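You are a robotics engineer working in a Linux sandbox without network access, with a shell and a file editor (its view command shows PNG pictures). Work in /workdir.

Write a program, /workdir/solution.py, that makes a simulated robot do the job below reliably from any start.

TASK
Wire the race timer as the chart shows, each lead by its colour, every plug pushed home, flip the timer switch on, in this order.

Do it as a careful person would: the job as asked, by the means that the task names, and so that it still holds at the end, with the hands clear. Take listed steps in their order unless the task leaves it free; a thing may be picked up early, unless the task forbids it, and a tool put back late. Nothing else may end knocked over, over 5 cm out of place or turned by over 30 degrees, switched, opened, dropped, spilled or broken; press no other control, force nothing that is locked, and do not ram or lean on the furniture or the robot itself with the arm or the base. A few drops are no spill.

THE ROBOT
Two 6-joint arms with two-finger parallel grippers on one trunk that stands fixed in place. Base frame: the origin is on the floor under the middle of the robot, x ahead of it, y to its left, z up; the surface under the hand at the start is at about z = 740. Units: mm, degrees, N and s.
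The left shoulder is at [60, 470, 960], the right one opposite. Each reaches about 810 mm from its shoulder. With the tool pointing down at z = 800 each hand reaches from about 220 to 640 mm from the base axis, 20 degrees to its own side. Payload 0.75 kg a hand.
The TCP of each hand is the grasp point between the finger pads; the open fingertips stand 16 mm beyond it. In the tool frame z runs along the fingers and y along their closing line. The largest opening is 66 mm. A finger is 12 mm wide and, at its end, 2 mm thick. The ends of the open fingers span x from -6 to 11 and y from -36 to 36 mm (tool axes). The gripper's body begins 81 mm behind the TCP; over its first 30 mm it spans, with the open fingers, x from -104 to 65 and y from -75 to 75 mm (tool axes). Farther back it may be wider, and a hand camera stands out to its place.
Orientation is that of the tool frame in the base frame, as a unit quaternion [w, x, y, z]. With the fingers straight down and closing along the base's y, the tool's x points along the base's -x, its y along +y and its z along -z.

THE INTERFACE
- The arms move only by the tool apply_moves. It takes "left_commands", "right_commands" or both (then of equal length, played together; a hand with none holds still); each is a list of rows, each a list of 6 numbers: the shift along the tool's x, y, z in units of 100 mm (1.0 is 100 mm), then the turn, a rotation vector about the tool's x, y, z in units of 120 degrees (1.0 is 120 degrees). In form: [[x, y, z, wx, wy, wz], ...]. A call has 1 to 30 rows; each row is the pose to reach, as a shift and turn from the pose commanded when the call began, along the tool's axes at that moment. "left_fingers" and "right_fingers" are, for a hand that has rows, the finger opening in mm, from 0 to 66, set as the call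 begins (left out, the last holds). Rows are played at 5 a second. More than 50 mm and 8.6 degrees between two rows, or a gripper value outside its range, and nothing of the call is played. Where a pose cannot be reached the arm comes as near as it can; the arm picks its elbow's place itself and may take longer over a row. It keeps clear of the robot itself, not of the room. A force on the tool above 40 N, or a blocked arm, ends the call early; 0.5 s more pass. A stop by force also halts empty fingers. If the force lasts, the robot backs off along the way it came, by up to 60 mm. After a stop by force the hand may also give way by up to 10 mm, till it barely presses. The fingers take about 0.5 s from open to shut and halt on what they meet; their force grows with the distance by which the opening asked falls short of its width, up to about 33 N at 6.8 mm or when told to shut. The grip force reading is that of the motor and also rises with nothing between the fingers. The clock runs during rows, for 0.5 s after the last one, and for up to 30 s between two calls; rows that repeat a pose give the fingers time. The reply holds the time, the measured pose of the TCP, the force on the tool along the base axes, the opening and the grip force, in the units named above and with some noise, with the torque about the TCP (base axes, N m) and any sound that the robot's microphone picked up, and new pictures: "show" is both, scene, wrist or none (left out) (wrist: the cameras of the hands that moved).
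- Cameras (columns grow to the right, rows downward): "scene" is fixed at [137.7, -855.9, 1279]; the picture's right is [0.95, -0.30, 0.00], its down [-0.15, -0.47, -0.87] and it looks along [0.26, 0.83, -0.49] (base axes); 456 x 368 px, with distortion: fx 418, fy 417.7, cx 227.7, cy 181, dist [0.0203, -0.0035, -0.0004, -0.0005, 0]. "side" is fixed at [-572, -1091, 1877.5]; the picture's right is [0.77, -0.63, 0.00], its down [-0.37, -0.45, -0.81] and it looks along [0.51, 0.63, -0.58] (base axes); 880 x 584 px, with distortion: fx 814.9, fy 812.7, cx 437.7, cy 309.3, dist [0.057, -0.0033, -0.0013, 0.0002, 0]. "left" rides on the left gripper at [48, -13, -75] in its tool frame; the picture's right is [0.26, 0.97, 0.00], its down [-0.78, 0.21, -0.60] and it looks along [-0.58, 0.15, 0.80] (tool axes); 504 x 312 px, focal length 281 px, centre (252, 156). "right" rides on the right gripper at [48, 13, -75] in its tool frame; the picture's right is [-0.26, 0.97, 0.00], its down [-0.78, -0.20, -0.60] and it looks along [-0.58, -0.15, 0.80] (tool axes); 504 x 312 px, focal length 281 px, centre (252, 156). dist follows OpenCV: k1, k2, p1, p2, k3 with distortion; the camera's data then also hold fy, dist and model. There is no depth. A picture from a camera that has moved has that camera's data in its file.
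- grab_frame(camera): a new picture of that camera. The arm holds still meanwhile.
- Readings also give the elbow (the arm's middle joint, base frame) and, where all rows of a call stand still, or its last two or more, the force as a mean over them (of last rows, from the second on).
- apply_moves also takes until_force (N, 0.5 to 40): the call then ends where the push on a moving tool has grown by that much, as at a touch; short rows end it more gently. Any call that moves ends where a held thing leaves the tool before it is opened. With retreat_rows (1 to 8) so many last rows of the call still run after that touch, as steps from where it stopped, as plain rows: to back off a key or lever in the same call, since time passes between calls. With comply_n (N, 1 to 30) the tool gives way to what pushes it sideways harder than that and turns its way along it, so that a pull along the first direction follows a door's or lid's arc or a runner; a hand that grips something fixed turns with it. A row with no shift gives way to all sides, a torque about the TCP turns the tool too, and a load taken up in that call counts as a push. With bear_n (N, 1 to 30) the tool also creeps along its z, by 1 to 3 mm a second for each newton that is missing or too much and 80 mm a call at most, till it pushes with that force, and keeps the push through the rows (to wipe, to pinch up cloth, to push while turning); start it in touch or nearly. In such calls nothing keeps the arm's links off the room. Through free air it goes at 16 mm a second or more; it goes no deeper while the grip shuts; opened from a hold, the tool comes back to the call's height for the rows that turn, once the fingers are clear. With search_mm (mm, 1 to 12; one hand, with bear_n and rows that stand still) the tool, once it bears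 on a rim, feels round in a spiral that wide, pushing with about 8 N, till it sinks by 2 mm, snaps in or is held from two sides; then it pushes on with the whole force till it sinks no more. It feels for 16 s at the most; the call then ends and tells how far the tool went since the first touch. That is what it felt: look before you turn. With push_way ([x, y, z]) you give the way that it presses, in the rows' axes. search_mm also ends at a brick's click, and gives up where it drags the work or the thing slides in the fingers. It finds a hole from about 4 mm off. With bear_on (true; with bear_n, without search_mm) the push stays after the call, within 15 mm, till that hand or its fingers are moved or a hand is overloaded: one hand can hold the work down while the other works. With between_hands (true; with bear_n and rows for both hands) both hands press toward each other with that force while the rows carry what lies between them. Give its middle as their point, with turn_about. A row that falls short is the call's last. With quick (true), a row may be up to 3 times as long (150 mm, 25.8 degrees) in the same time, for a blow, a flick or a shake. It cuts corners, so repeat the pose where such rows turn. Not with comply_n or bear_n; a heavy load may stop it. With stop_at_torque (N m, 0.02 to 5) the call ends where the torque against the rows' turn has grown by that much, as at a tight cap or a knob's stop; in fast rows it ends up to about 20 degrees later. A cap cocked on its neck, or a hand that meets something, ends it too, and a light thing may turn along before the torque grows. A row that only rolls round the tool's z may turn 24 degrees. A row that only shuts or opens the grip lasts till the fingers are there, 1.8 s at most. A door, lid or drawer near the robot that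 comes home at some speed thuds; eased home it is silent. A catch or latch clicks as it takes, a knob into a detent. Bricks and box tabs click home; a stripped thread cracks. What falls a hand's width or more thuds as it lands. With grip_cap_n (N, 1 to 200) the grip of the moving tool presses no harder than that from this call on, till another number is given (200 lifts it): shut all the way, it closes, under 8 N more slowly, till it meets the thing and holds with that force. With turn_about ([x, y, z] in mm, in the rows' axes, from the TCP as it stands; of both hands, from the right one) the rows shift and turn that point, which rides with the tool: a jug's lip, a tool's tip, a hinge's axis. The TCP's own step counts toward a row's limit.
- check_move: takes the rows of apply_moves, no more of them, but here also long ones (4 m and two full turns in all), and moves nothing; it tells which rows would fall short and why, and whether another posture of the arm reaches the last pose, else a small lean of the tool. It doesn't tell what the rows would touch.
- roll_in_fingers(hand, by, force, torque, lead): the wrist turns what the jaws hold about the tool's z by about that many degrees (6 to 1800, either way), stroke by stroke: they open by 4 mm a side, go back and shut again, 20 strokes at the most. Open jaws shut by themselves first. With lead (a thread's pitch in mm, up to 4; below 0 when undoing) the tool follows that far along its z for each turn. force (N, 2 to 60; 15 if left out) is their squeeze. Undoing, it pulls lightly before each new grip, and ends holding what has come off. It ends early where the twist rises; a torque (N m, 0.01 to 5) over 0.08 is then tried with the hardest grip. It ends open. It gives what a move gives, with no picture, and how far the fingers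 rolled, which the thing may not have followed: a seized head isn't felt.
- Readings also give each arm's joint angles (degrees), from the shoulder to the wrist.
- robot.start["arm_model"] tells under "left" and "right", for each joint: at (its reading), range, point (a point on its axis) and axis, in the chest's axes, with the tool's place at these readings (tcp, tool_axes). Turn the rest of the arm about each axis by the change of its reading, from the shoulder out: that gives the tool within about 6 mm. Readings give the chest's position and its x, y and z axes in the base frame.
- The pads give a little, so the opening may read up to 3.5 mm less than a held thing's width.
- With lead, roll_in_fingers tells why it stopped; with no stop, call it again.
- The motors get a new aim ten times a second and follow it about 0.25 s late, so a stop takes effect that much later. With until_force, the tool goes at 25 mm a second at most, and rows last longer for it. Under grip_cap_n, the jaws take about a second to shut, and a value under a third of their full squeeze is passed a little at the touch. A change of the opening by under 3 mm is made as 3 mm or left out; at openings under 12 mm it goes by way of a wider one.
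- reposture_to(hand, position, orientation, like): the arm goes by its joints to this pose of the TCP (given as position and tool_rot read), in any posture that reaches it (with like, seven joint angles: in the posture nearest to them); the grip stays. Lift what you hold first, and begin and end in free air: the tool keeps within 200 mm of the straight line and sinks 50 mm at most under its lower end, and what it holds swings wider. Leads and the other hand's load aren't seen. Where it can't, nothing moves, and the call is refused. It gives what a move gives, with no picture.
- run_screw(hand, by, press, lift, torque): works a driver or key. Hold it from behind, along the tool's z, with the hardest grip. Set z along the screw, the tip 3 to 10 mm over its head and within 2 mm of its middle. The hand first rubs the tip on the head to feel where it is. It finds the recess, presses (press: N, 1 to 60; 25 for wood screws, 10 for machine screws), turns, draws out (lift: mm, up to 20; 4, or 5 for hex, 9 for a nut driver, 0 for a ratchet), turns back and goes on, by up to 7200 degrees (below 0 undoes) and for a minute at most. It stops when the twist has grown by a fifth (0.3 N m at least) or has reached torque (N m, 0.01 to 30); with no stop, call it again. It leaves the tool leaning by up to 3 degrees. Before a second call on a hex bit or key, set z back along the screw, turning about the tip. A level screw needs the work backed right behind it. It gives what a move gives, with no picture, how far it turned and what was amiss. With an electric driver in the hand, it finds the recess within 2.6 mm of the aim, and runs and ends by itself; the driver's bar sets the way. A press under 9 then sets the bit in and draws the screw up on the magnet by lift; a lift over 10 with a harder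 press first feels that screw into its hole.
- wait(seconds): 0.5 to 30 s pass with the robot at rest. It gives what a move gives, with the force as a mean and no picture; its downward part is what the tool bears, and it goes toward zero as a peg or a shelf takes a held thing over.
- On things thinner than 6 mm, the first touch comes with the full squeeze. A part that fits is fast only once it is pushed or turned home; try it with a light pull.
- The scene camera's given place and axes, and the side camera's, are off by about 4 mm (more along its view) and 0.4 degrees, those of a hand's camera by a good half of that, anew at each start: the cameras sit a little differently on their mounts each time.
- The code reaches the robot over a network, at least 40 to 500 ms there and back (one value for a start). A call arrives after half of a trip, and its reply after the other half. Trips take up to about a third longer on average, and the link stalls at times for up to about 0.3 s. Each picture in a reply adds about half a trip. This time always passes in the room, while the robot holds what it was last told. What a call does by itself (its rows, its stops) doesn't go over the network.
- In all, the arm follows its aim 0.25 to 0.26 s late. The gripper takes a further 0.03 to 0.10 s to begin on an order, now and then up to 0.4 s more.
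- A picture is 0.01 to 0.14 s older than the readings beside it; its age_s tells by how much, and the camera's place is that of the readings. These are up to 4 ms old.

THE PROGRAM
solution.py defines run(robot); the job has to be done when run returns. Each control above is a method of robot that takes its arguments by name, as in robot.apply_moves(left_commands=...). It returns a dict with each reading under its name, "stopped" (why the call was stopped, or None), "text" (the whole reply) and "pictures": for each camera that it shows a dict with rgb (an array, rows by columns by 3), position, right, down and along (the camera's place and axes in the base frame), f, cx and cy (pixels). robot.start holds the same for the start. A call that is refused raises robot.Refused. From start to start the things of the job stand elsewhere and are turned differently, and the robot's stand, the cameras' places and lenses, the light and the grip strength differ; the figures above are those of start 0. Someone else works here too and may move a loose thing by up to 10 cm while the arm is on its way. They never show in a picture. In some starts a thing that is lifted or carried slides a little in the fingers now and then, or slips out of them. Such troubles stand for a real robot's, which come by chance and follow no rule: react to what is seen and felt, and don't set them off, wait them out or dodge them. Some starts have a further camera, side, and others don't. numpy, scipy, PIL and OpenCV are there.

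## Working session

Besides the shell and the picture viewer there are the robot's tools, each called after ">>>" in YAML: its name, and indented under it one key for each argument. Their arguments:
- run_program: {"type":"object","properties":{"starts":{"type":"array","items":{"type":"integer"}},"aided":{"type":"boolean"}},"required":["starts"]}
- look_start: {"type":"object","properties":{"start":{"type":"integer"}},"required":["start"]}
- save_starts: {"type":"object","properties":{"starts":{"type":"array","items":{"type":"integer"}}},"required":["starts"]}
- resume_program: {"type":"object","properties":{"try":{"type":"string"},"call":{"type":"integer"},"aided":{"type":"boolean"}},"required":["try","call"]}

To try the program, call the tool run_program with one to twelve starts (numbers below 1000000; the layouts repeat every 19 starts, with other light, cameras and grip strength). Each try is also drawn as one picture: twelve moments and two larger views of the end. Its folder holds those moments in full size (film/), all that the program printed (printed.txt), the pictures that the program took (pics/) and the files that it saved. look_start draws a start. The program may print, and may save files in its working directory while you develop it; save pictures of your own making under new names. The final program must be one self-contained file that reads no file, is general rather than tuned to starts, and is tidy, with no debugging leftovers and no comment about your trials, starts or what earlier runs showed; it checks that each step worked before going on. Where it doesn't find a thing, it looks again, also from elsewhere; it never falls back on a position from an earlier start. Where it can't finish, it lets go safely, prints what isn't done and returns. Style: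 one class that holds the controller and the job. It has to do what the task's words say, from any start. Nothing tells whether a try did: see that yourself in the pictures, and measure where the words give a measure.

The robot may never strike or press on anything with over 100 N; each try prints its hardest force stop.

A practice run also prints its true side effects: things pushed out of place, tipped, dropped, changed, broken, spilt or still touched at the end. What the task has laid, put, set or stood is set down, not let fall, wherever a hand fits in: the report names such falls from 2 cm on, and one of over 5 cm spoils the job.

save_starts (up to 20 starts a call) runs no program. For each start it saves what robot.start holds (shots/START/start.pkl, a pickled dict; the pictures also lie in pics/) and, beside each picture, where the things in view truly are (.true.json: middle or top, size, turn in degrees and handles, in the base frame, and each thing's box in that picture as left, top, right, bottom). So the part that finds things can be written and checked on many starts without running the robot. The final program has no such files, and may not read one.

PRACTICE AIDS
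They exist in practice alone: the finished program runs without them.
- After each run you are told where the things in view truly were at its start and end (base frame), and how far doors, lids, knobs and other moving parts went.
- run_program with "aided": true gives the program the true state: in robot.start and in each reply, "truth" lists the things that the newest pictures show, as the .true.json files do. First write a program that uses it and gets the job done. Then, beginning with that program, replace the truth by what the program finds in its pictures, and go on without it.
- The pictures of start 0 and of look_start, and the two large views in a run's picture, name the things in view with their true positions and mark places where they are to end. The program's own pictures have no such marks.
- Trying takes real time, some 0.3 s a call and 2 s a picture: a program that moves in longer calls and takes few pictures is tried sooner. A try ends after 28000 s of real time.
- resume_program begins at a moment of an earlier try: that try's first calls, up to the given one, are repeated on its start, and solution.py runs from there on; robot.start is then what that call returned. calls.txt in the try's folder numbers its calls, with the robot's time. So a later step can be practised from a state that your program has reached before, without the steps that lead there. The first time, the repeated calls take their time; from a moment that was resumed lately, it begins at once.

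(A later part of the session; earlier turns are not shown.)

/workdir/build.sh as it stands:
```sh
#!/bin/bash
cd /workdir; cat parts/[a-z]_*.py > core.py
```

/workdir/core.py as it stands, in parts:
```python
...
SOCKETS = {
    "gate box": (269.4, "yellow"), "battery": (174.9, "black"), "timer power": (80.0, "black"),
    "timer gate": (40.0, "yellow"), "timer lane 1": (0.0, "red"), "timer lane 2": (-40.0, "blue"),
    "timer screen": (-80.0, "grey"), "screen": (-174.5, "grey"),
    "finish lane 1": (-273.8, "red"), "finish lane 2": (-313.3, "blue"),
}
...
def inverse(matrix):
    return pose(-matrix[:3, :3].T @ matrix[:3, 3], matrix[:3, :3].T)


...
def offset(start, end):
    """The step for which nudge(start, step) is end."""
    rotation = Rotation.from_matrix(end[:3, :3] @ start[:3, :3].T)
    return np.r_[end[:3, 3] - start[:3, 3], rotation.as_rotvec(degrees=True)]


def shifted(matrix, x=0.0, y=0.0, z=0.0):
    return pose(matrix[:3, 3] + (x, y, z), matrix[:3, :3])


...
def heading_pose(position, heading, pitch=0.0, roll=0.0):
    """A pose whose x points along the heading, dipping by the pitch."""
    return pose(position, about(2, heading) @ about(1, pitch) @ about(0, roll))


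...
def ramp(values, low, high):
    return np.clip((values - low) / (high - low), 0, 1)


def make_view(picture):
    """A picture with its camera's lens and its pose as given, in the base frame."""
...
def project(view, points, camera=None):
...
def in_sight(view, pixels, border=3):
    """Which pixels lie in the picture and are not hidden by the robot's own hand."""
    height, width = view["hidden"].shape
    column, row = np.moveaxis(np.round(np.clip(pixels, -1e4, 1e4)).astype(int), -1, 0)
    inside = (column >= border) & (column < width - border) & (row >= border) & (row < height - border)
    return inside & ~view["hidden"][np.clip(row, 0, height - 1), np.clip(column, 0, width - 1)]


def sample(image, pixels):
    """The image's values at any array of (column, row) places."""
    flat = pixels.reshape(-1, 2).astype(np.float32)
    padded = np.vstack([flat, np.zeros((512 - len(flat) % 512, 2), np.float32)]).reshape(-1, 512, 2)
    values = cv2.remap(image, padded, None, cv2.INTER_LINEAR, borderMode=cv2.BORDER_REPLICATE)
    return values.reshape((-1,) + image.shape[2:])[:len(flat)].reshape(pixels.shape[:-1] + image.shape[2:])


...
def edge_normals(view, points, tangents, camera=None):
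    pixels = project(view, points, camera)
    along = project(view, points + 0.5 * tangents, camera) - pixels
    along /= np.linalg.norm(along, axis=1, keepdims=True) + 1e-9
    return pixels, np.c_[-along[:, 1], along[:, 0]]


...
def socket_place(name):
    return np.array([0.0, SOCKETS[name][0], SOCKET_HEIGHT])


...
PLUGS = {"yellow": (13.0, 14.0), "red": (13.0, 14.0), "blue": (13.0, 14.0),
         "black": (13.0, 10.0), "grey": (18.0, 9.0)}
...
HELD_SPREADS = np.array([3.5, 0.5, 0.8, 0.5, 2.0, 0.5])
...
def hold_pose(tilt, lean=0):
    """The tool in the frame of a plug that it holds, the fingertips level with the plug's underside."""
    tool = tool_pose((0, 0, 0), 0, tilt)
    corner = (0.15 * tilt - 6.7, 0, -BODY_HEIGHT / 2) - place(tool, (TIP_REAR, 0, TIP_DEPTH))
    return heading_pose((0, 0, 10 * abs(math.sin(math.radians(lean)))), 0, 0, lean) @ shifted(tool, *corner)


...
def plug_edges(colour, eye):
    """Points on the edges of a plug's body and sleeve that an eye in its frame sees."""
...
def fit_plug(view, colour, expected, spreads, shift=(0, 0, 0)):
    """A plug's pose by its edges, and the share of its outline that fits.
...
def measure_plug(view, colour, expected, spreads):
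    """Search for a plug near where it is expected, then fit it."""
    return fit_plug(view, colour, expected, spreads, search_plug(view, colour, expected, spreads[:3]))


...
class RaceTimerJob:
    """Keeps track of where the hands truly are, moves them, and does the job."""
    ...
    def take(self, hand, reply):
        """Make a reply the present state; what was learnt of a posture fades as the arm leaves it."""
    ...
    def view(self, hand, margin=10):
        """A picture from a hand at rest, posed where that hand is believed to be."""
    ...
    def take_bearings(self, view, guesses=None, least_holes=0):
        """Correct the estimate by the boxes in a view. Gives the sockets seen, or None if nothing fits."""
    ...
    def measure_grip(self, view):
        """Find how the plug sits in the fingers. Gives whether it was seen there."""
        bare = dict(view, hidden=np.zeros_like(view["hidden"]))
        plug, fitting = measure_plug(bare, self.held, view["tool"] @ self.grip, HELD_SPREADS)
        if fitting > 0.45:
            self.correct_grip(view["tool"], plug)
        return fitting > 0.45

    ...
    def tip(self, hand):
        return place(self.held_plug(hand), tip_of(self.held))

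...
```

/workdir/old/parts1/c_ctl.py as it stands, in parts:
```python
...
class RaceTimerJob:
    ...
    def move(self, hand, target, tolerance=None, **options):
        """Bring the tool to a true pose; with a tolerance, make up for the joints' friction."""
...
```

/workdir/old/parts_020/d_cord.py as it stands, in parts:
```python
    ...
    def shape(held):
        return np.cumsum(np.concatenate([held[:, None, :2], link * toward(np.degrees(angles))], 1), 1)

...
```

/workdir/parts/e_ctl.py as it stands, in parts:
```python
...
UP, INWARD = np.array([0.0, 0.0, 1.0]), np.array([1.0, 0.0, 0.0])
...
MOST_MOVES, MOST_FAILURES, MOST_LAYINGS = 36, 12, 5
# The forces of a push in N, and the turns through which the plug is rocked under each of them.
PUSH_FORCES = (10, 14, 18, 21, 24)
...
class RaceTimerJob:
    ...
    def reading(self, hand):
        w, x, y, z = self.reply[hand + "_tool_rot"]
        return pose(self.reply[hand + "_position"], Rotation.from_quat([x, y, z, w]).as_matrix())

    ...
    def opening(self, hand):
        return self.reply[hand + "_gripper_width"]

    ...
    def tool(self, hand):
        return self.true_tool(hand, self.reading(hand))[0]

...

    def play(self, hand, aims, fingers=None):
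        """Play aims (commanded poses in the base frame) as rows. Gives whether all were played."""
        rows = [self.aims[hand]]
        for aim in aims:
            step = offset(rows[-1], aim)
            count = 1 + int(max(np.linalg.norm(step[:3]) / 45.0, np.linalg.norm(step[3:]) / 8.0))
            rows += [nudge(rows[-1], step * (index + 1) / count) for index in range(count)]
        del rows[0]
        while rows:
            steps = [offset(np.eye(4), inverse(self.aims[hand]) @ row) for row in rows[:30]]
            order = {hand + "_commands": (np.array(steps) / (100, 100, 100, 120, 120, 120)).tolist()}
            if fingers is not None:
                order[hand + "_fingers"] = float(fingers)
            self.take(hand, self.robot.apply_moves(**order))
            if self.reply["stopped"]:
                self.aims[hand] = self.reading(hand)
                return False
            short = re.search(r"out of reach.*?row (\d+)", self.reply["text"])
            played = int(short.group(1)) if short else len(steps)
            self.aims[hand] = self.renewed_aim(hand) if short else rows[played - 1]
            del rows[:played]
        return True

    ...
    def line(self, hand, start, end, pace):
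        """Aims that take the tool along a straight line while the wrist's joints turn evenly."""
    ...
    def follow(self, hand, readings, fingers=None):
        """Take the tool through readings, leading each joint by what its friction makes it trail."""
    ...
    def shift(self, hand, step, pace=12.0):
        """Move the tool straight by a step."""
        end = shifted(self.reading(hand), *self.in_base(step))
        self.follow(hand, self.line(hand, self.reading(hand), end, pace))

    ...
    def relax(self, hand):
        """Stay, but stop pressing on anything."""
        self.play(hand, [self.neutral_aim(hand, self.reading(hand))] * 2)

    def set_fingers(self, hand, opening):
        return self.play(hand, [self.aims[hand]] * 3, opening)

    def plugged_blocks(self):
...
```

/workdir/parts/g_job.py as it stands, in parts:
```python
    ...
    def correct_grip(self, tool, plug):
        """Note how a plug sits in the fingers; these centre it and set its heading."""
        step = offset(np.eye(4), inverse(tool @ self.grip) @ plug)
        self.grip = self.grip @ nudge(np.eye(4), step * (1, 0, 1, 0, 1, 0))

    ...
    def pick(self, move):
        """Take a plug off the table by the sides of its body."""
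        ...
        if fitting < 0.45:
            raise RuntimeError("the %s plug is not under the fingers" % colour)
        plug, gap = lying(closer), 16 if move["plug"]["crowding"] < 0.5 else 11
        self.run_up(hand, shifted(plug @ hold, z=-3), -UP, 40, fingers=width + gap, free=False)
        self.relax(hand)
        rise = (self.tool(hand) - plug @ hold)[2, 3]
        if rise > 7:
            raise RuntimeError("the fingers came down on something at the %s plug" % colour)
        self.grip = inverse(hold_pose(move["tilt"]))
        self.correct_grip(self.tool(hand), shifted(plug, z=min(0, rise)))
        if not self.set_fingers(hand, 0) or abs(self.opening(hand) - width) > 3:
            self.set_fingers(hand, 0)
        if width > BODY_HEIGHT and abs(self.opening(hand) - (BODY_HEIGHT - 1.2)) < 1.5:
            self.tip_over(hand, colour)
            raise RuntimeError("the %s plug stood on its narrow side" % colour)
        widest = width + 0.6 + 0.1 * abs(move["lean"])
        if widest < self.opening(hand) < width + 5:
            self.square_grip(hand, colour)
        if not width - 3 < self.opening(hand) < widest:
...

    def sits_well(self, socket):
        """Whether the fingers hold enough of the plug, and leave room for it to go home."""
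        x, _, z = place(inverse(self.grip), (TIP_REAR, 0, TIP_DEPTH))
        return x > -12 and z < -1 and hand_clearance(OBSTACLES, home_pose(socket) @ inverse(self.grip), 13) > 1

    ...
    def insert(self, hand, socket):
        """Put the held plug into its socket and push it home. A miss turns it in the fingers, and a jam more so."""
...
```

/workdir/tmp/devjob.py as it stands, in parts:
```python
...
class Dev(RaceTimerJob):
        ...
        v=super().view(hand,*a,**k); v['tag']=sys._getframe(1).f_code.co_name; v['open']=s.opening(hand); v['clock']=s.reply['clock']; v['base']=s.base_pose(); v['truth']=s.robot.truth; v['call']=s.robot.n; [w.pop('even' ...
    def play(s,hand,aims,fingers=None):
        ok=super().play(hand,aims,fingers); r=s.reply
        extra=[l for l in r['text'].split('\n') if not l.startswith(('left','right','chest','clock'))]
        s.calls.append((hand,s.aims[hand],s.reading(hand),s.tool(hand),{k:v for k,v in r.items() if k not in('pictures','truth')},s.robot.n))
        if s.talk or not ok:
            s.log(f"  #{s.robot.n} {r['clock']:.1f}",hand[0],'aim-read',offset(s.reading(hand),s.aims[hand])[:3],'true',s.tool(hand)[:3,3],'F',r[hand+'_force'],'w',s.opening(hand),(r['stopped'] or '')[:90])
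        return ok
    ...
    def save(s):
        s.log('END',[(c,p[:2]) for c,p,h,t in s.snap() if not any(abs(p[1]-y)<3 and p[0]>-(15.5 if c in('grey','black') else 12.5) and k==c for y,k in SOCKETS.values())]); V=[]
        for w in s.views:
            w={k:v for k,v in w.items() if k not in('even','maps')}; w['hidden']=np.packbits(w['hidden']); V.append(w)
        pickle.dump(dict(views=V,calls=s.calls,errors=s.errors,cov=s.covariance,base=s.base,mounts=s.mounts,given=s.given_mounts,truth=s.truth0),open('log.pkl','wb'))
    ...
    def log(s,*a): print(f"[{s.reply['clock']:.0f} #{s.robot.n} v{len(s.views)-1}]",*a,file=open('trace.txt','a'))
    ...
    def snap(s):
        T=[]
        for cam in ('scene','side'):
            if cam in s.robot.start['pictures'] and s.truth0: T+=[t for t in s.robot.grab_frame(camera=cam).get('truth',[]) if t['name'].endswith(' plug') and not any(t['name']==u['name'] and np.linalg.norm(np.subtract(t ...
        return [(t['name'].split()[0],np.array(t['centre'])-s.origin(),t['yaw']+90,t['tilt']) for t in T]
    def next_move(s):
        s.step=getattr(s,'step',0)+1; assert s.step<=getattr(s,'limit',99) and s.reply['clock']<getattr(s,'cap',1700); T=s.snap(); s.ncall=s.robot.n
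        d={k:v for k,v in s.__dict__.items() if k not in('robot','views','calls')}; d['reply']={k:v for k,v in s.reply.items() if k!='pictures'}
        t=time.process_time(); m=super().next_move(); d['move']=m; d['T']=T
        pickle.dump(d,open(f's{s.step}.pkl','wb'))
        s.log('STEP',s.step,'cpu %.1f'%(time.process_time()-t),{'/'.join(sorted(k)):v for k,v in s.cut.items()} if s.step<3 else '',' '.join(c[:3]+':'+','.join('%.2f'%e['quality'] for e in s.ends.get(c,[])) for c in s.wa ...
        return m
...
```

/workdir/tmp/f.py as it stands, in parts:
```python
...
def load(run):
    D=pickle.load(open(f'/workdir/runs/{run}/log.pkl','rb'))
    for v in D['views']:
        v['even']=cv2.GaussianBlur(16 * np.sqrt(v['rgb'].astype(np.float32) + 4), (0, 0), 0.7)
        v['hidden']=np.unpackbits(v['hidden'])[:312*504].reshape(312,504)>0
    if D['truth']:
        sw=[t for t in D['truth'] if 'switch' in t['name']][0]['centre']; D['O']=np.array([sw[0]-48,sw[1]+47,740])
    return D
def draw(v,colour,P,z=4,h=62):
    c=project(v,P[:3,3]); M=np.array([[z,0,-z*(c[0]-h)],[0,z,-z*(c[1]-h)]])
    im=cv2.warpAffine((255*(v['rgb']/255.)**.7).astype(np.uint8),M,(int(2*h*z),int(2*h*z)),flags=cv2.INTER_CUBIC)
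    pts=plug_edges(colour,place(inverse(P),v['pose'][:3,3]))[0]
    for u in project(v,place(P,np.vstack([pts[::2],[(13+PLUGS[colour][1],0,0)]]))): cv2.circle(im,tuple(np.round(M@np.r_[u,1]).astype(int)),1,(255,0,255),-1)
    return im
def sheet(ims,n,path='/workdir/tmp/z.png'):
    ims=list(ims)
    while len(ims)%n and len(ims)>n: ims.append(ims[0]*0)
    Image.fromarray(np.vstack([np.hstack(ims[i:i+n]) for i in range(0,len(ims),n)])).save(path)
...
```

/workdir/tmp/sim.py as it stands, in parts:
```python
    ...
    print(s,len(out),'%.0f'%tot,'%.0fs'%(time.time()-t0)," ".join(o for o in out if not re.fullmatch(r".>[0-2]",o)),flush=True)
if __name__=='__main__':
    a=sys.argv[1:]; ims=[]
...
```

```bash
cd /workdir/tmp && export OMP_NUM_THREADS=1 OPENBLAS_NUM_THREADS=1 && cat ../runs/038_start136/pics/510_right.json | head -c 700; echo; cat > u8.py <<'EOF'
# replay sighting pictures of an unaided run on the state of an aided run of the same start
from f import *
import json,glob
import core
run,state,hand,colour,socket,tilt=sys.argv[1:7]; nums=sys.argv[7].split(',')
def pic(n):
    f=f'../runs/{run}/pics/{int(n):03d}_{hand}'; d=json.load(open(f+'.json')); d['rgb']=np.array(Image.open(f+'.png').convert('RGB')); return d
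j=RaceTimerJob.__new__(RaceTimerJob); j.__dict__.update(pickle.load(open(f'../runs/{state}','rb')))
class R:
    def grab_frame(s,camera): return {'pictures':{hand:s.p}}
j.robot=R(); j.held=colour; j.grip=inverse(hold_pose(float(tilt))); ims=[]
LAST={}
_fb=core.fit_boxes
def fb(view,*a):
    r=_fb(view,*a); LAST['fit']=r; return r
core.fit_boxes=fb
for k,n in enumerate(nums):
    j.robot.p=pic(n); rd=make_view(j.robot.p)['pose']@inverse(j.given_mounts[hand]); x,y,z,w=Rotation.from_matrix(rd[:3,:3]).as_quat()
    r=dict(j.reply); r[hand+'_position']=rd[:3,3]; r[hand+'_tool_rot']=[w,x,y,z]; r[hand+'_gripper_width']=PLUGS[colour][0]-1; j.take(hand,r)
    v=j.view(hand,1 if k else 10); t0=j.tip(hand)-socket_place(socket)
    bare=dict(v,hidden=np.zeros_like(v['hidden'])); P,fit=measure_plug(bare,colour,v['tool']@j.grip,HELD_SPREADS); ims.append(draw(v,colour,P,3,75))
    ok=j.measure_grip(v); holes=j.take_bearings(v) if k else None
    print(n,'read',rd[:3,3],'tip',t0,'->',j.tip(hand)-socket_place(socket),'plugfit %.2f'%fit,'grip',offset(np.eye(4),hold_pose(float(tilt))@j.grip)[[0,2,4]],holes,LAST['fit'][2:4] if k else '')
sheet(ims,5)
EOF
python u8.py 038_start136 039_start136/s11.pkl right grey screen 14 505,508,510,512,514,518,527,530,532,537
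```

```text
{"position": [368.3, -131.9, 847.3], "right": [0.3069, 0.9464, 0.1001], "down": [0.5449, -0.261, 0.7968], "along": [0.7803, -0.19, -0.5959], "f": 281.4, "cx": 252.0, "cy": 156.0, "age_s": 0.015}
505 read [290.2 -19.8 814.6] tip [-187.9  100.2   25.5] -> [-188.   105.    24.8] plugfit 0.51 grip [-4.8  0.   0.3] None 
508 read [ 444.9 -148.2  790.6] tip [-16.6  -0.4   2.2] -> [-8.9 -0.4  4.7] plugfit 0.51 grip [ 3.6  0.7 -0. ] ['screen'] (np.int64(39), 81)
510 read [ 435.8 -147.4  789.2] tip [-18.    0.3   2.8] -> [-10.    0.    4.4] plugfit 0.51 grip [11.6  1.3 -0.3] ['screen'] (np.int64(52), 72)
512 read [ 435.1 -147.2  789.5] tip [-10.8   0.3   4.5] -> [-10.2   0.3   4.5] plugfit 0.50 grip [12.3  1.3 -0.2] ['screen'] (np.int64(48), 70)
514 read [ 440.  -147.9  790.2] tip [-5.2 -0.7  5.1] -> [-9.4 -0.6  4.6] plugfit 0.53 grip [ 8.   1.2 -0.4] ['screen'] (np.int64(48), 75)
518 read [ 445.9 -147.7  789.2] tip [-3.6 -0.1  3.8] -> [-6.6 -0.2  3.3] plugfit 0.53 grip [ 4.9  1.1 -0.2] ['screen'] (np.int64(49), 76)
527 read [ 446.1 -147.   790.9] tip [-6.3  0.2  5. ] -> [-8.5  0.2  4.8] plugfit 0.58 grip [ 2.7  1.1 -0.3] ['screen'] (np.int64(51), 80)
530 read [ 436.7 -146.5  789. ] tip [-17.9   0.9   2.6] -> [-9.4  1.   4.1] plugfit 0.54 grip [11.5  1.8 -0.6] ['screen'] (np.int64(43), 71)
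532 read [ 442.  -148.   789.1] tip [-4.2 -0.8  3.9] -> [-7.4 -0.8  3.4] plugfit 0.46 grip [ 8.2  1.6 -0.3] ['screen'] (np.int64(45), 71)
537 read [ 441.8 -146.4  789.2] tip [-7.7  0.6  3.3] -> [-7.6  0.6  3.4] plugfit 0.49 grip [ 8.3  1.7 -0.2] ['screen'] (np.int64(47), 69)
```

View /workdir/tmp/z.png

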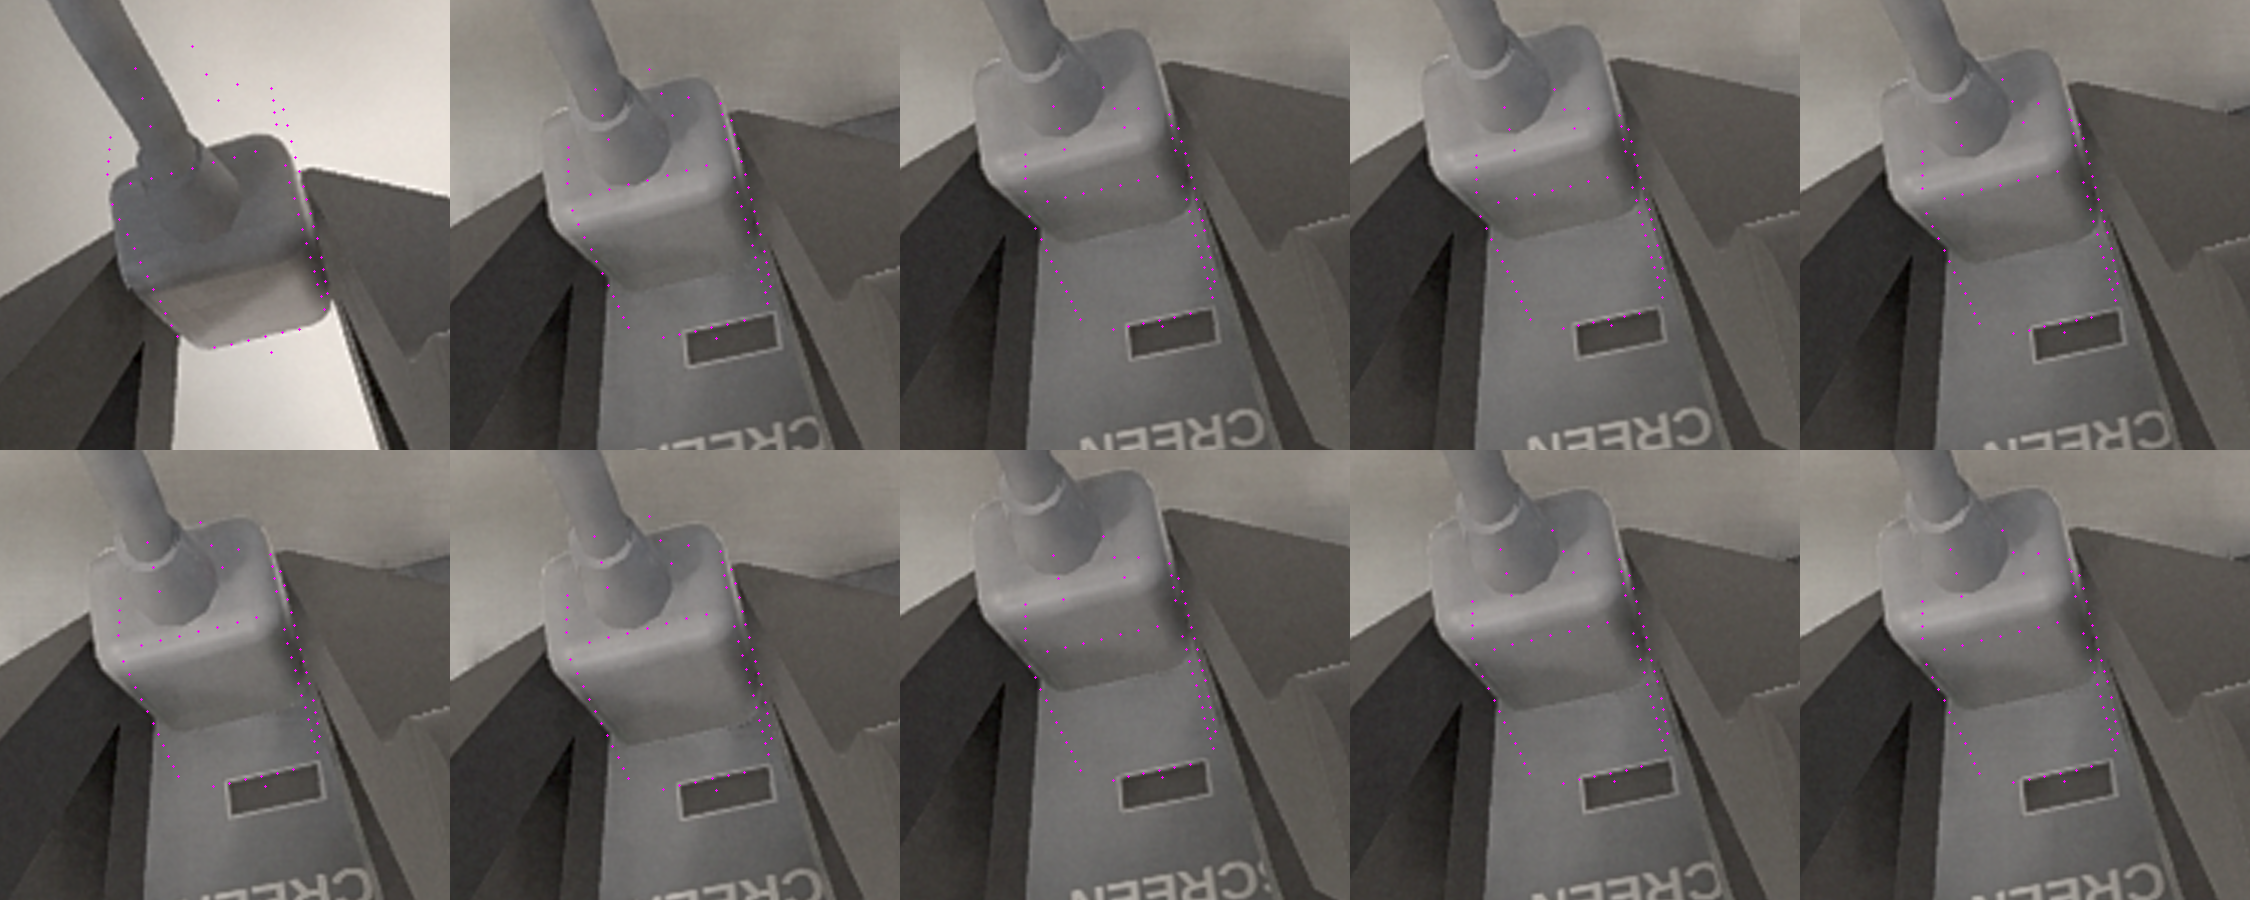

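```bash
cd /workdir/tmp && export OMP_NUM_THREADS=1 OPENBLAS_NUM_THREADS=1 && nproc && free -g | head -2 && cat > mkset.py <<'EOF'
# labelled picks: views locate, closer, held, sightings
from f import *
import glob,os,re
S=[]
for run in sorted(glob.glob('../runs/0[23]*_start*')):
    name=os.path.basename(run)
    if not(os.path.exists(run+'/log.pkl') and os.path.exists(run+'/trace.txt')): continue
    D=pickle.load(open(run+'/log.pkl','rb')); V=D['views']
    if not D.get('truth') or len(D['truth'])<3: continue
    sw=[t for t in D['truth'] if 'switch' in t['name']][0]['centre']; O=np.array([sw[0]-48,sw[1]+47,740])
    L=open(run+'/trace.txt').read().split('\n'); n=0
    for i,l in enumerate(L):
        m=re.search(r'v(\d+)\]\s+pick (\w+) (\w+) t (\d+)(?: lean (-?\d+))? ->(.*)cost',l)
        if not m or 'held' not in L[i+1]: continue
        v=int(re.search(r'v(\d+)\]',L[i+1]).group(1)); col=m.group(2); ks=[v-2,v-1,v]; socket=next((s for s in sorted(SOCKETS,key=len,reverse=True) if s in m.group(6)),None)
        for l2 in L[i+2:]:
            if 'STEP' in l2 or 'IN ' in l2: break
            if 'sight' in l2: ks.append(int(re.search(r'v(\d+)\]',l2).group(1)))
        views=[]
        for k in ks:
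            w=V[k]
            if 'held' not in w or not w.get('truth'): break
            P=w['held'][0]; c=[(np.linalg.norm(np.array(t['centre'])-O-P[:3,3]),t) for t in w['truth'] if t['name']==col+' plug']
            if not c: break
            t=min(c,key=lambda c:c[0])[1]
            views.append(dict({q:w[q] for q in ('rgb','hidden','pose','tool','f','centre','dist','hand','held','open')},true=np.array(t['centre'])-O,pitch=90-t['tilt'],yaw=t['yaw'],k=k))
        if len(views)>=3: S.append(dict(run=name,colour=col,hand=m.group(3),tilt=int(m.group(4)),lean=int(m.group(5) or 0),socket=socket,views=views)); n+=1
    print(name,n,end='; ')
pickle.dump(S,open('picks.pkl','wb')); print(len(S))
EOF
python mkset.py
```

```text
1
               total        used        free      shared  buff/cache   available
Mem:               3           0           2           0           1           3
020_start57 18; 020_start58 13; 020_start59 14; 020_start60 14; 020_start61 96; 020_start62 13; 020_start63 46; 020_start64 5; 020_start65 17; 020_start66 12; 021_start57 2; 023_start57 0; 024_start57 4; 025_start57 1; 026_start57 1; 027_start57 1; 028_start76 15; 028_start77 14; 028_start78 15; 028_start79 17; 028_start81 16; 028_start84 17; 028_start85 15; 028_start87 15; 029_start101 16; 029_start102 16; 029_start107 19; 029_start86 13; 029_start89 16; 029_start90 15; 029_start91 15; 029_start92 17; 029_start93 15; 029_start94 1; 029_start99 16; 030_start94 0; 031_start94 0; 039_start125 13; 039_start126 18; 039_start136 17; 588
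```

```bash
cd /workdir/tmp && export OMP_NUM_THREADS=1 OPENBLAS_NUM_THREADS=1 && cat > ev.py <<'EOF'
from f import *
S=[s for s in pickle.load(open('picks.pkl','rb')) if s['run'] not in('020_start61','020_start63')]
def prep(w,bare=True):
    v=dict(w); v['even']=cv2.GaussianBlur(16*np.sqrt(v['rgb'].astype(np.float32)+4),(0,0),0.7)
    v['hidden']=np.zeros((312,504),bool) if bare else np.unpackbits(w['hidden'])[:312*504].reshape(312,504)>0
    return v
def pitch_of(P): return -np.degrees(np.arcsin(P[2,0]))
def stats(name,rows):
    for col in list(PLUGS)+['all']:
        A=np.array([r[1:] for r in rows if col in(r[0],'all')])
        if not len(A): continue
        e=A[:,0]-A[:,1]; big=A[:,1]>=4
        print(f'{name} {col:7s} n {len(A):3d} pitch err mean {e.mean():5.1f} sd {e.std():4.1f} >4: {(abs(e)>4).sum():3d} | pitched n {big.sum():3d} mean {e[big].mean():5.1f} sd {e[big].std():4.1f} | flat mean {e[~big].mean():5.1f} sd {e[~big].std():4.1f}', *(['| more',A[:,2:].mean(0).round(2),A[:,2:].std(0).round(2)] if A.shape[1]>2 else []))
EOF
cat > ev1.py <<'EOF'
from ev import *
np.set_printoptions(precision=2)
for sp in (2,6,15):
    rows=[]; t=time.time()
    for s in S:
        w=s['views'][2]; v=prep(w); E=v['tool']@inverse(hold_pose(s['tilt']))
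        sp6=HELD_SPREADS.copy(); sp6[4]=sp; sp6[2]=1.5
        P,fit=measure_plug(v,s['colour'],E,sp6)
        rows.append((s['colour'],pitch_of(P),w['pitch'],fit))
    stats(f'sp{sp}',rows); print(time.time()-t)
EOF
python ev1.py
```

```text
sp2 yellow  n  94 pitch err mean  -0.1 sd  1.7 >4:   5 | pitched n  12 mean  -3.8 sd  1.6 | flat mean   0.4 sd  0.9 | more [0.84] [0.07]
sp2 red     n  93 pitch err mean  -0.1 sd  1.9 >4:   4 | pitched n   7 mean  -5.3 sd  2.1 | flat mean   0.3 sd  1.2 | more [0.83] [0.09]
sp2 blue    n  64 pitch err mean   0.7 sd  0.9 >4:   0 | pitched n   0 mean   nan sd  nan | flat mean   0.7 sd  0.9 | more [0.82] [0.07]
sp2 black   n 104 pitch err mean  -1.2 sd  2.9 >4:  18 | pitched n  30 mean  -5.2 sd  2.1 | flat mean   0.4 sd  1.0 | more [0.81] [0.09]
sp2 grey    n  91 pitch err mean  -1.0 sd  3.1 >4:  17 | pitched n  22 mean  -5.6 sd  2.1 | flat mean   0.4 sd  1.6 | more [0.85] [0.08]
sp2 all     n 446 pitch err mean  -0.4 sd  2.4 >4:  44 | pitched n  71 mean  -5.1 sd  2.1 | flat mean   0.4 sd  1.1 | more [0.83] [0.08]
13.666687726974487
sp6 yellow  n  94 pitch err mean   1.1 sd  1.5 >4:   4 | pitched n  12 mean  -0.7 sd  0.8 | flat mean   1.4 sd  1.5 | more [0.86] [0.07]
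sp6 red     n  93 pitch err mean   1.6 sd  1.7 >4:   8 | pitched n   7 mean  -0.5 sd  2.0 | flat mean   1.8 sd  1.6 | more [0.85] [0.09]
sp6 blue    n  64 pitch err mean   1.2 sd  1.5 >4:   3 | pitched n   0 mean   nan sd  nan | flat mean   1.2 sd  1.5 | more [0.82] [0.06]
sp6 black   n 104 pitch err mean   0.6 sd  2.4 >4:   7 | pitched n  30 mean  -1.6 sd  2.7 | flat mean   1.4 sd  1.5 | more [0.83] [0.09]
sp6 grey    n  91 pitch err mean  -0.4 sd  3.7 >4:  20 | pitched n  22 mean  -3.4 sd  4.2 | flat mean   0.6 sd  2.9 | more [0.86] [0.07]
sp6 all     n 446 pitch err mean   0.8 sd  2.4 >4:  42 | pitched n  71 mean  -1.9 sd  3.2 | flat mean   1.3 sd  1.9 | more [0.84] [0.08]
10.318115711212158
sp15 yellow  n  94 pitch err mean   1.7 sd  1.7 >4:  11 | pitched n  12 mean   0.2 sd  1.0 | flat mean   1.9 sd  1.7 | more [0.86] [0.07]
sp15 red     n  93 pitch err mean   2.3 sd  2.0 >4:  20 | pitched n   7 mean   1.1 sd  2.0 | flat mean   2.4 sd  2.0 | more [0.85] [0.08]
sp15 blue    n  64 pitch err mean   1.5 sd  2.0 >4:   6 | pitched n   0 mean   nan sd  nan | flat mean   1.5 sd  2.0 | more [0.81] [0.06]
sp15 black   n 104 pitch err mean   1.4 sd  2.7 >4:  17 | pitched n  30 mean  -0.1 sd  3.3 | flat mean   2.0 sd  2.1 | more [0.82] [0.09]
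sp15 grey    n  91 pitch err mean  -0.5 sd  4.8 >4:  25 | pitched n  22 mean  -3.1 sd  5.2 | flat mean   0.3 sd  4.3 | more [0.86] [0.08]
sp15 all     n 446 pitch err mean   1.2 sd  3.0 >4:  79 | pitched n  71 mean  -0.9 sd  4.0 | flat mean   1.6 sd  2.6 | more [0.84] [0.08]
10.380858659744263/workdir/tmp/ev.py:13: RuntimeWarning: Mean of empty slice.
  print(f'{name} {col:7s} n {len(A):3d} pitch err mean {e.mean():5.1f} sd {e.std():4.1f} >4: {(abs(e)>4).sum():3d} | pitched n {big.sum():3d} mean {e[big].mean():5.1f} sd {e[big].std():4.1f} | flat mean {e[~big].mean():5.1f} sd {e[~big].std():4.1f}', *(['| more',A[:,2:].mean(0).round(2),A[:,2:].std(0).round(2)] if A.shape[1]>2 else []))
numpy/_core/_methods.py:144: RuntimeWarning: invalid value encountered in scalar divide
  ret = ret.dtype.type(ret / rcount)
numpy/_core/_methods.py:222: RuntimeWarning: Degrees of freedom <= 0 for slice
  ret = _var(a, axis=axis, dtype=dtype, out=out, ddof=ddof,
numpy/_core/_methods.py:180: RuntimeWarning: invalid value encountered in divide
  arrmean = um.true_divide(arrmean, div, out=arrmean,
numpy/_core/_methods.py:214: RuntimeWarning: invalid value encountered in scalar divide
  ret = ret.dtype.type(ret / rcount)
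```

```bash
cd /workdir/tmp && export OMP_NUM_THREADS=1 OPENBLAS_NUM_THREADS=1 && sed -i '1i import warnings; warnings.simplefilter("ignore")' ev.py && cat > ev2.py <<'EOF'
from ev import *
def search2(view, colour, expected, spreads):
    camera = inverse(expected) @ view["pose"]
    points, tangents, weights = plug_edges(colour, camera[:3, 3])
    weights = weights * np.where(tangents[:, 0] == 1, 1, 2)
    normals = edge_normals(view, points, tangents, camera)[1]
    ranges = [0.8 * np.arange(-int(3 * spread), int(3 * spread) + 1) for spread in spreads]
    shifts = np.reshape(np.meshgrid(*ranges), (3, -1)).T
    pixels = project(view, points + shifts[:, None], camera)
    soft = view['soft']
    contrast = np.linalg.norm(sample(soft, pixels + 1.7 * normals) - sample(soft, pixels - 1.7 * normals), axis=2)
    clearness = np.where(in_sight(view, pixels), ramp(contrast, 2, 30) ** 0.5, 0.3) @ weights / weights.sum()
    sc=clearness - 0.008 * ((shifts / spreads) ** 2).sum(1)
    return shifts[np.argmax(sc)], sc.max()
PITCHES=np.array([-8,-4,0,4,8,12,16,20])
def pitched(p): return heading_pose((0,0,13*np.sin(np.radians(abs(p)))),0,p)
if __name__=='__main__':
    out=[]
    for s in S:
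        w=s['views'][2]; v=prep(w); v['soft']=cv2.GaussianBlur(v["even"], (0, 0), 0.8); E=v['tool']@inverse(hold_pose(s['tilt'])); R=[]
        for p in PITCHES:
            sh,sc=search2(v,s['colour'],E@pitched(p),HELD_SPREADS[:3])
            P,fit=fit_plug(v,s['colour'],E@pitched(p),np.array([3.5,.5,.8,.5,3,.5]),sh)
            R.append((sc,fit,pitch_of(P),pitch_of(E@pitched(p)),P))
        out.append(R)
    pickle.dump(out,open('ev2.pkl','wb'))
    for name,key in (('score',lambda r,p:r[0]),('fit',lambda r,p:r[1]),('both',lambda r,p:r[0]+.3*r[1]),('prior',lambda r,p:r[0]+.3*r[1]-.0003*(p-3)**2)):
        rows=[]
        for s,R in zip(S,out):
            r=max(zip(R,PITCHES),key=lambda a:key(*a))[0]; rows.append((s['colour'],r[2],s['views'][2]['pitch'],r[3]-s['views'][2]['pitch'],r[1]))
        stats(name,rows)
EOF
python ev2.py
```

```text
score yellow  n  94 pitch err mean   1.4 sd  2.8 >4:  19 | pitched n  12 mean  -0.5 sd  2.6 | flat mean   1.6 sd  2.7 | more [1.1 0.8] [3.4 0.1]
score red     n  93 pitch err mean   0.6 sd  2.4 >4:  12 | pitched n   7 mean  -0.5 sd  3.6 | flat mean   0.6 sd  2.3 | more [-0.2  0.8] [2.8 0.1]
score blue    n  64 pitch err mean   0.2 sd  2.8 >4:  11 | pitched n   0 mean   nan sd  nan | flat mean   0.2 sd  2.8 | more [-0.2  0.8] [3.2 0.1]
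score black   n 104 pitch err mean   1.0 sd  4.1 >4:  19 | pitched n  30 mean  -1.7 sd  3.1 | flat mean   2.1 sd  4.0 | more [0.4 0.8] [4.2 0.1]
score grey    n  91 pitch err mean  -1.0 sd  4.8 >4:  29 | pitched n  22 mean  -2.4 sd  6.5 | flat mean  -0.5 sd  4.1 | more [-1.2  0.8] [4.8 0.1]
score all     n 446 pitch err mean   0.5 sd  3.7 >4:  90 | pitched n  71 mean  -1.6 sd  4.5 | flat mean   0.9 sd  3.3 | more [0.  0.8] [3.9 0.1]
fit yellow  n  94 pitch err mean   1.5 sd  2.9 >4:  18 | pitched n  12 mean   0.4 sd  1.9 | flat mean   1.7 sd  3.0 | more [1.  0.9] [3.6 0.1]
fit red     n  93 pitch err mean   2.9 sd  2.9 >4:  34 | pitched n   7 mean   3.2 sd  3.4 | flat mean   2.9 sd  2.8 | more [2.8 0.9] [3.7 0.1]
fit blue    n  64 pitch err mean   0.9 sd  3.7 >4:  11 | pitched n   0 mean   nan sd  nan | flat mean   0.9 sd  3.7 | more [0.6 0.8] [4.3 0.1]
fit black   n 104 pitch err mean   1.9 sd  5.1 >4:  27 | pitched n  30 mean  -0.2 sd  3.7 | flat mean   2.8 sd  5.4 | more [1.6 0.8] [5.6 0.1]
fit grey    n  91 pitch err mean   2.7 sd  4.2 >4:  30 | pitched n  22 mean   1.8 sd  3.8 | flat mean   3.0 sd  4.3 | more [2.6 0.9] [4.8 0.1]
fit all     n 446 pitch err mean   2.1 sd  4.0 >4: 120 | pitched n  71 mean   0.9 sd  3.6 | flat mean   2.3 sd  4.0 | more [1.8 0.9] [4.6 0.1]
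both yellow  n  94 pitch err mean   1.7 sd  2.1 >4:  16 | pitched n  12 mean   0.4 sd  0.9 | flat mean   1.9 sd  2.1 | more [1.4 0.9] [2.7 0.1]
both red     n  93 pitch err mean   1.8 sd  2.1 >4:  18 | pitched n   7 mean   1.3 sd  2.6 | flat mean   1.8 sd  2.1 | more [1.3 0.8] [2.7 0.1]
both blue    n  64 pitch err mean   0.6 sd  2.6 >4:   9 | pitched n   0 mean   nan sd  nan | flat mean   0.6 sd  2.6 | more [0.3 0.8] [2.9 0.1]
both black   n 104 pitch err mean   1.1 sd  4.0 >4:  15 | pitched n  30 mean  -1.1 sd  3.4 | flat mean   1.9 sd  3.9 | more [0.5 0.8] [3.9 0.1]
both grey    n  91 pitch err mean   0.1 sd  4.8 >4:  24 | pitched n  22 mean  -1.1 sd  6.6 | flat mean   0.5 sd  3.9 | more [-0.1  0.9] [4.9 0.1]
both all     n 446 pitch err mean   1.1 sd  3.4 >4:  82 | pitched n  71 mean  -0.6 sd  4.5 | flat mean   1.4 sd  3.0 | more [0.7 0.8] [3.6 0.1]
prior yellow  n  94 pitch err mean   2.0 sd  2.0 >4:  16 | pitched n  12 mean   0.0 sd  1.1 | flat mean   2.3 sd  1.9 | more [1.8 0.9] [2.6 0.1]
prior red     n  93 pitch err mean   2.1 sd  1.9 >4:  18 | pitched n   7 mean   0.4 sd  2.1 | flat mean   2.3 sd  1.8 | more [1.7 0.8] [2.4 0.1]
prior blue    n  64 pitch err mean   1.6 sd  2.1 >4:   9 | pitched n   0 mean   nan sd  nan | flat mean   1.6 sd  2.1 | more [1.6 0.8] [2.5 0.1]
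prior black   n 104 pitch err mean   1.1 sd  3.1 >4:  10 | pitched n  30 mean  -0.7 sd  2.4 | flat mean   1.8 sd  3.0 | more [0.6 0.8] [3.2 0.1]
prior grey    n  91 pitch err mean   0.7 sd  3.5 >4:  18 | pitched n  22 mean  -0.7 sd  4.5 | flat mean   1.2 sd  2.9 | more [0.4 0.9] [3.6 0.1]
prior all     n 446 pitch err mean   1.5 sd  2.7 >4:  71 | pitched n  71 mean  -0.5 sd  3.1 | flat mean   1.9 sd  2.4 | more [1.2 0.8] [3.  0.1]
```

```bash
cd /workdir && cp -r parts old/parts_038 && python - <<'EOF'
import re
p='parts/e_ctl.py'; s=open(p).read()
s=s.replace('''    def play(self, hand, aims, fingers=None):
        """Play''','''    def play(self, hand, aims, fingers=None, squeeze=FULL_SQUEEZE):
        """Play''')
s=s.replace('''                order[hand + "_fingers"] = float(fingers)
''','''                order.update({hand + "_fingers": float(fingers), "grip_cap_n": squeeze})
''')
s=s.replace('''    def set_fingers(self, hand, opening):
        return self.play(hand, [self.aims[hand]] * 3, opening)
''','''    def set_fingers(self, hand, opening, squeeze=FULL_SQUEEZE):
        return self.play(hand, [self.aims[hand]] * 3, opening, squeeze)
''')
s=s.replace('''# The forces of a push in N,''','''# The limits of the grip in N: one under which the fingers slide on a plug, and none.
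LIGHT_SQUEEZE, FULL_SQUEEZE = 2.0, 200.0
# The forces of a push in N,''')
open(p,'w').write(s)
p='parts/g_job.py'; s=open(p).read()
s=s.replace('''        self.grip = inverse(hold_pose(move["tilt"]))
        self.correct_grip(self.tool(hand), shifted(plug, z=min(0, rise)))
''','''        if move["socket"]:
            self.flatten(hand)
        self.grip = inverse(hold_pose(move["tilt"]))
        self.correct_grip(self.tool(hand), shifted(plug, z=min(0, rise)))
''')
s=s.replace('''    def sits_well(self, socket):''','''    def flatten(self, hand):
        """A bent cord may prop up a plug's rear: press it flat by sliding lightly shut fingers down its sides."""
        down = self.reading(hand)
        self.shift(hand, 6 * UP)
        self.set_fingers(hand, 0, LIGHT_SQUEEZE)
        self.follow(hand, self.line(hand, self.reading(hand), shifted(down, z=-5), 3))
        self.relax(hand)

    def sits_well(self, socket):''')
open(p,'w').write(s)
p='tmp/devjob.py'; s=open(p).read()
s=s.replace("def play(s,hand,aims,fingers=None):\n        ok=super().play(hand,aims,fingers)","def play(s,hand,aims,fingers=None,squeeze=200.):\n        ok=super().play(hand,aims,fingers,squeeze)")
s=s.replace("'w',s.opening(hand),(r['stopped']","'w',s.opening(hand),'g',r[hand+'_grip_force'],(r['stopped']")
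open(p,'w').write(s)
EOF
./build.sh && cat > solution.py <<'EOF'
import sys; sys.path.insert(0,'/workdir/tmp')
from devjob import *
def run(robot):
    j=Dev(robot,'/workdir/runs/039_start136/s11.pkl')
    m=j.move; fl=j.flatten
    def flatten(hand):
        j.talk=True; j.log('before',[(p,t) for c,p,h,t in j.snap() if c=='grey']); fl(hand); j.log('after',[(p,t) for c,p,h,t in j.snap() if c=='grey'])
    j.flatten=flatten
    try:
        m=next(x for x in [RaceTimerJob.next_move(j)]); j.pick(m); j.log('end',[(p,t) for c,p,h,t in j.snap() if c=='grey'])
    finally: j.save()
EOF
sed -n '353,357p' runs/039_start136/calls.txt; python -c "
import pickle;d=pickle.load(open('runs/039_start136/s11.pkl','rb'));print(d['ncall'])"
```

```text
353 603.6 s grab_frame
354 603.9 s grab_frame
355 604.0 s grab_frame
356 606.4 s apply_moves
357 611.4 s apply_moves
355
```

>>> resume_program:
  try: "039_start136"
  call: 355
  aided: true

```text
start 136: the program ran to its end; ended at 630 s after 18 calls; force stops 0; side effects: race grey lead a is still touched; picture: runs/040_start136/film.png
truly, at the start (base frame, mm): red lead middle [321.0, 150.0, 743.0]; red plug middle [287.0, 360.0, 746.0], turned 5.0 degrees; red plug middle [363.0, -58.0, 746.0], turned -169.0 degrees; black lead middle [263.0, -133.0, 743.0]; black plug middle [248.0, 3.0, 746.0], turned 6.0 degrees; black plug middle [278.0, -269.0, 746.0], turned -174.0 degrees; grey lead middle [354.0, 353.0, 743.0]; grey plug middle [387.0, 484.0, 746.0], turned -16.0 degrees; grey plug middle [320.0, 221.0, 746.0], turned 164.0 degrees; blue lead middle [313.0, -215.0, 743.0]; blue plug middle [326.0, -1.0, 746.0], turned -3.0 degrees; blue plug middle [300.0, -428.0, 746.0], turned 177.0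 degrees; yellow lead middle [446.0, -89.0, 743.0]; yellow plug middle [442.0, 109.0, 746.0], turned 1.0 degrees; yellow plug middle [451.0, -288.0, 746.0], turned -179.0 degrees; timer switch middle [528.0, -12.0, 816.0], slid to 0.0 (shut 0.0, open 15.0)
truly, at the end (base frame, mm): red lead middle [381.0, -99.0, 758.0]; red plug middle [469.0, 35.0, 780.0], turned -90.0 degrees; red plug middle [469.0, -240.0, 780.0], turned -90.0 degrees; black lead middle [554.0, 494.0, 744.0]; black plug middle [662.0, 577.0, 747.0], turned -50.0 degrees; black plug middle [450.0, 406.0, 746.0], turned 135.0 degrees; grey lead middle [295.0, 124.0, 769.0]; grey plug middle [299.0, -4.0, 808.0], turned -179.0 degrees; grey plug middle [288.0, 257.0, 747.0], turned 3.0 degrees; blue lead middle [381.0, -148.0, 759.0]; blue plug middle [469.0, -5.0, 780.0], turned -89.0 degrees; blue plug middle [469.0, -280.0, 780.0], turned -90.0 degrees; yellow lead middle [467.0, -486.0, 743.0]; yellow plug middle [269.0, -492.0, 746.0], turned 92.0 degrees; yellow plug middle [664.0, -493.0, 747.0], turned -93.0 degrees; timer switch middle [528.0, -12.0, 816.0], slid to 0.0 (shut 0.0, open 15.0)
truly, parts that move: timer switch slides from 0 (shut) to 15 (open) mm: 0 at the start, 0 to 0 on the way, 0 at the end
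```

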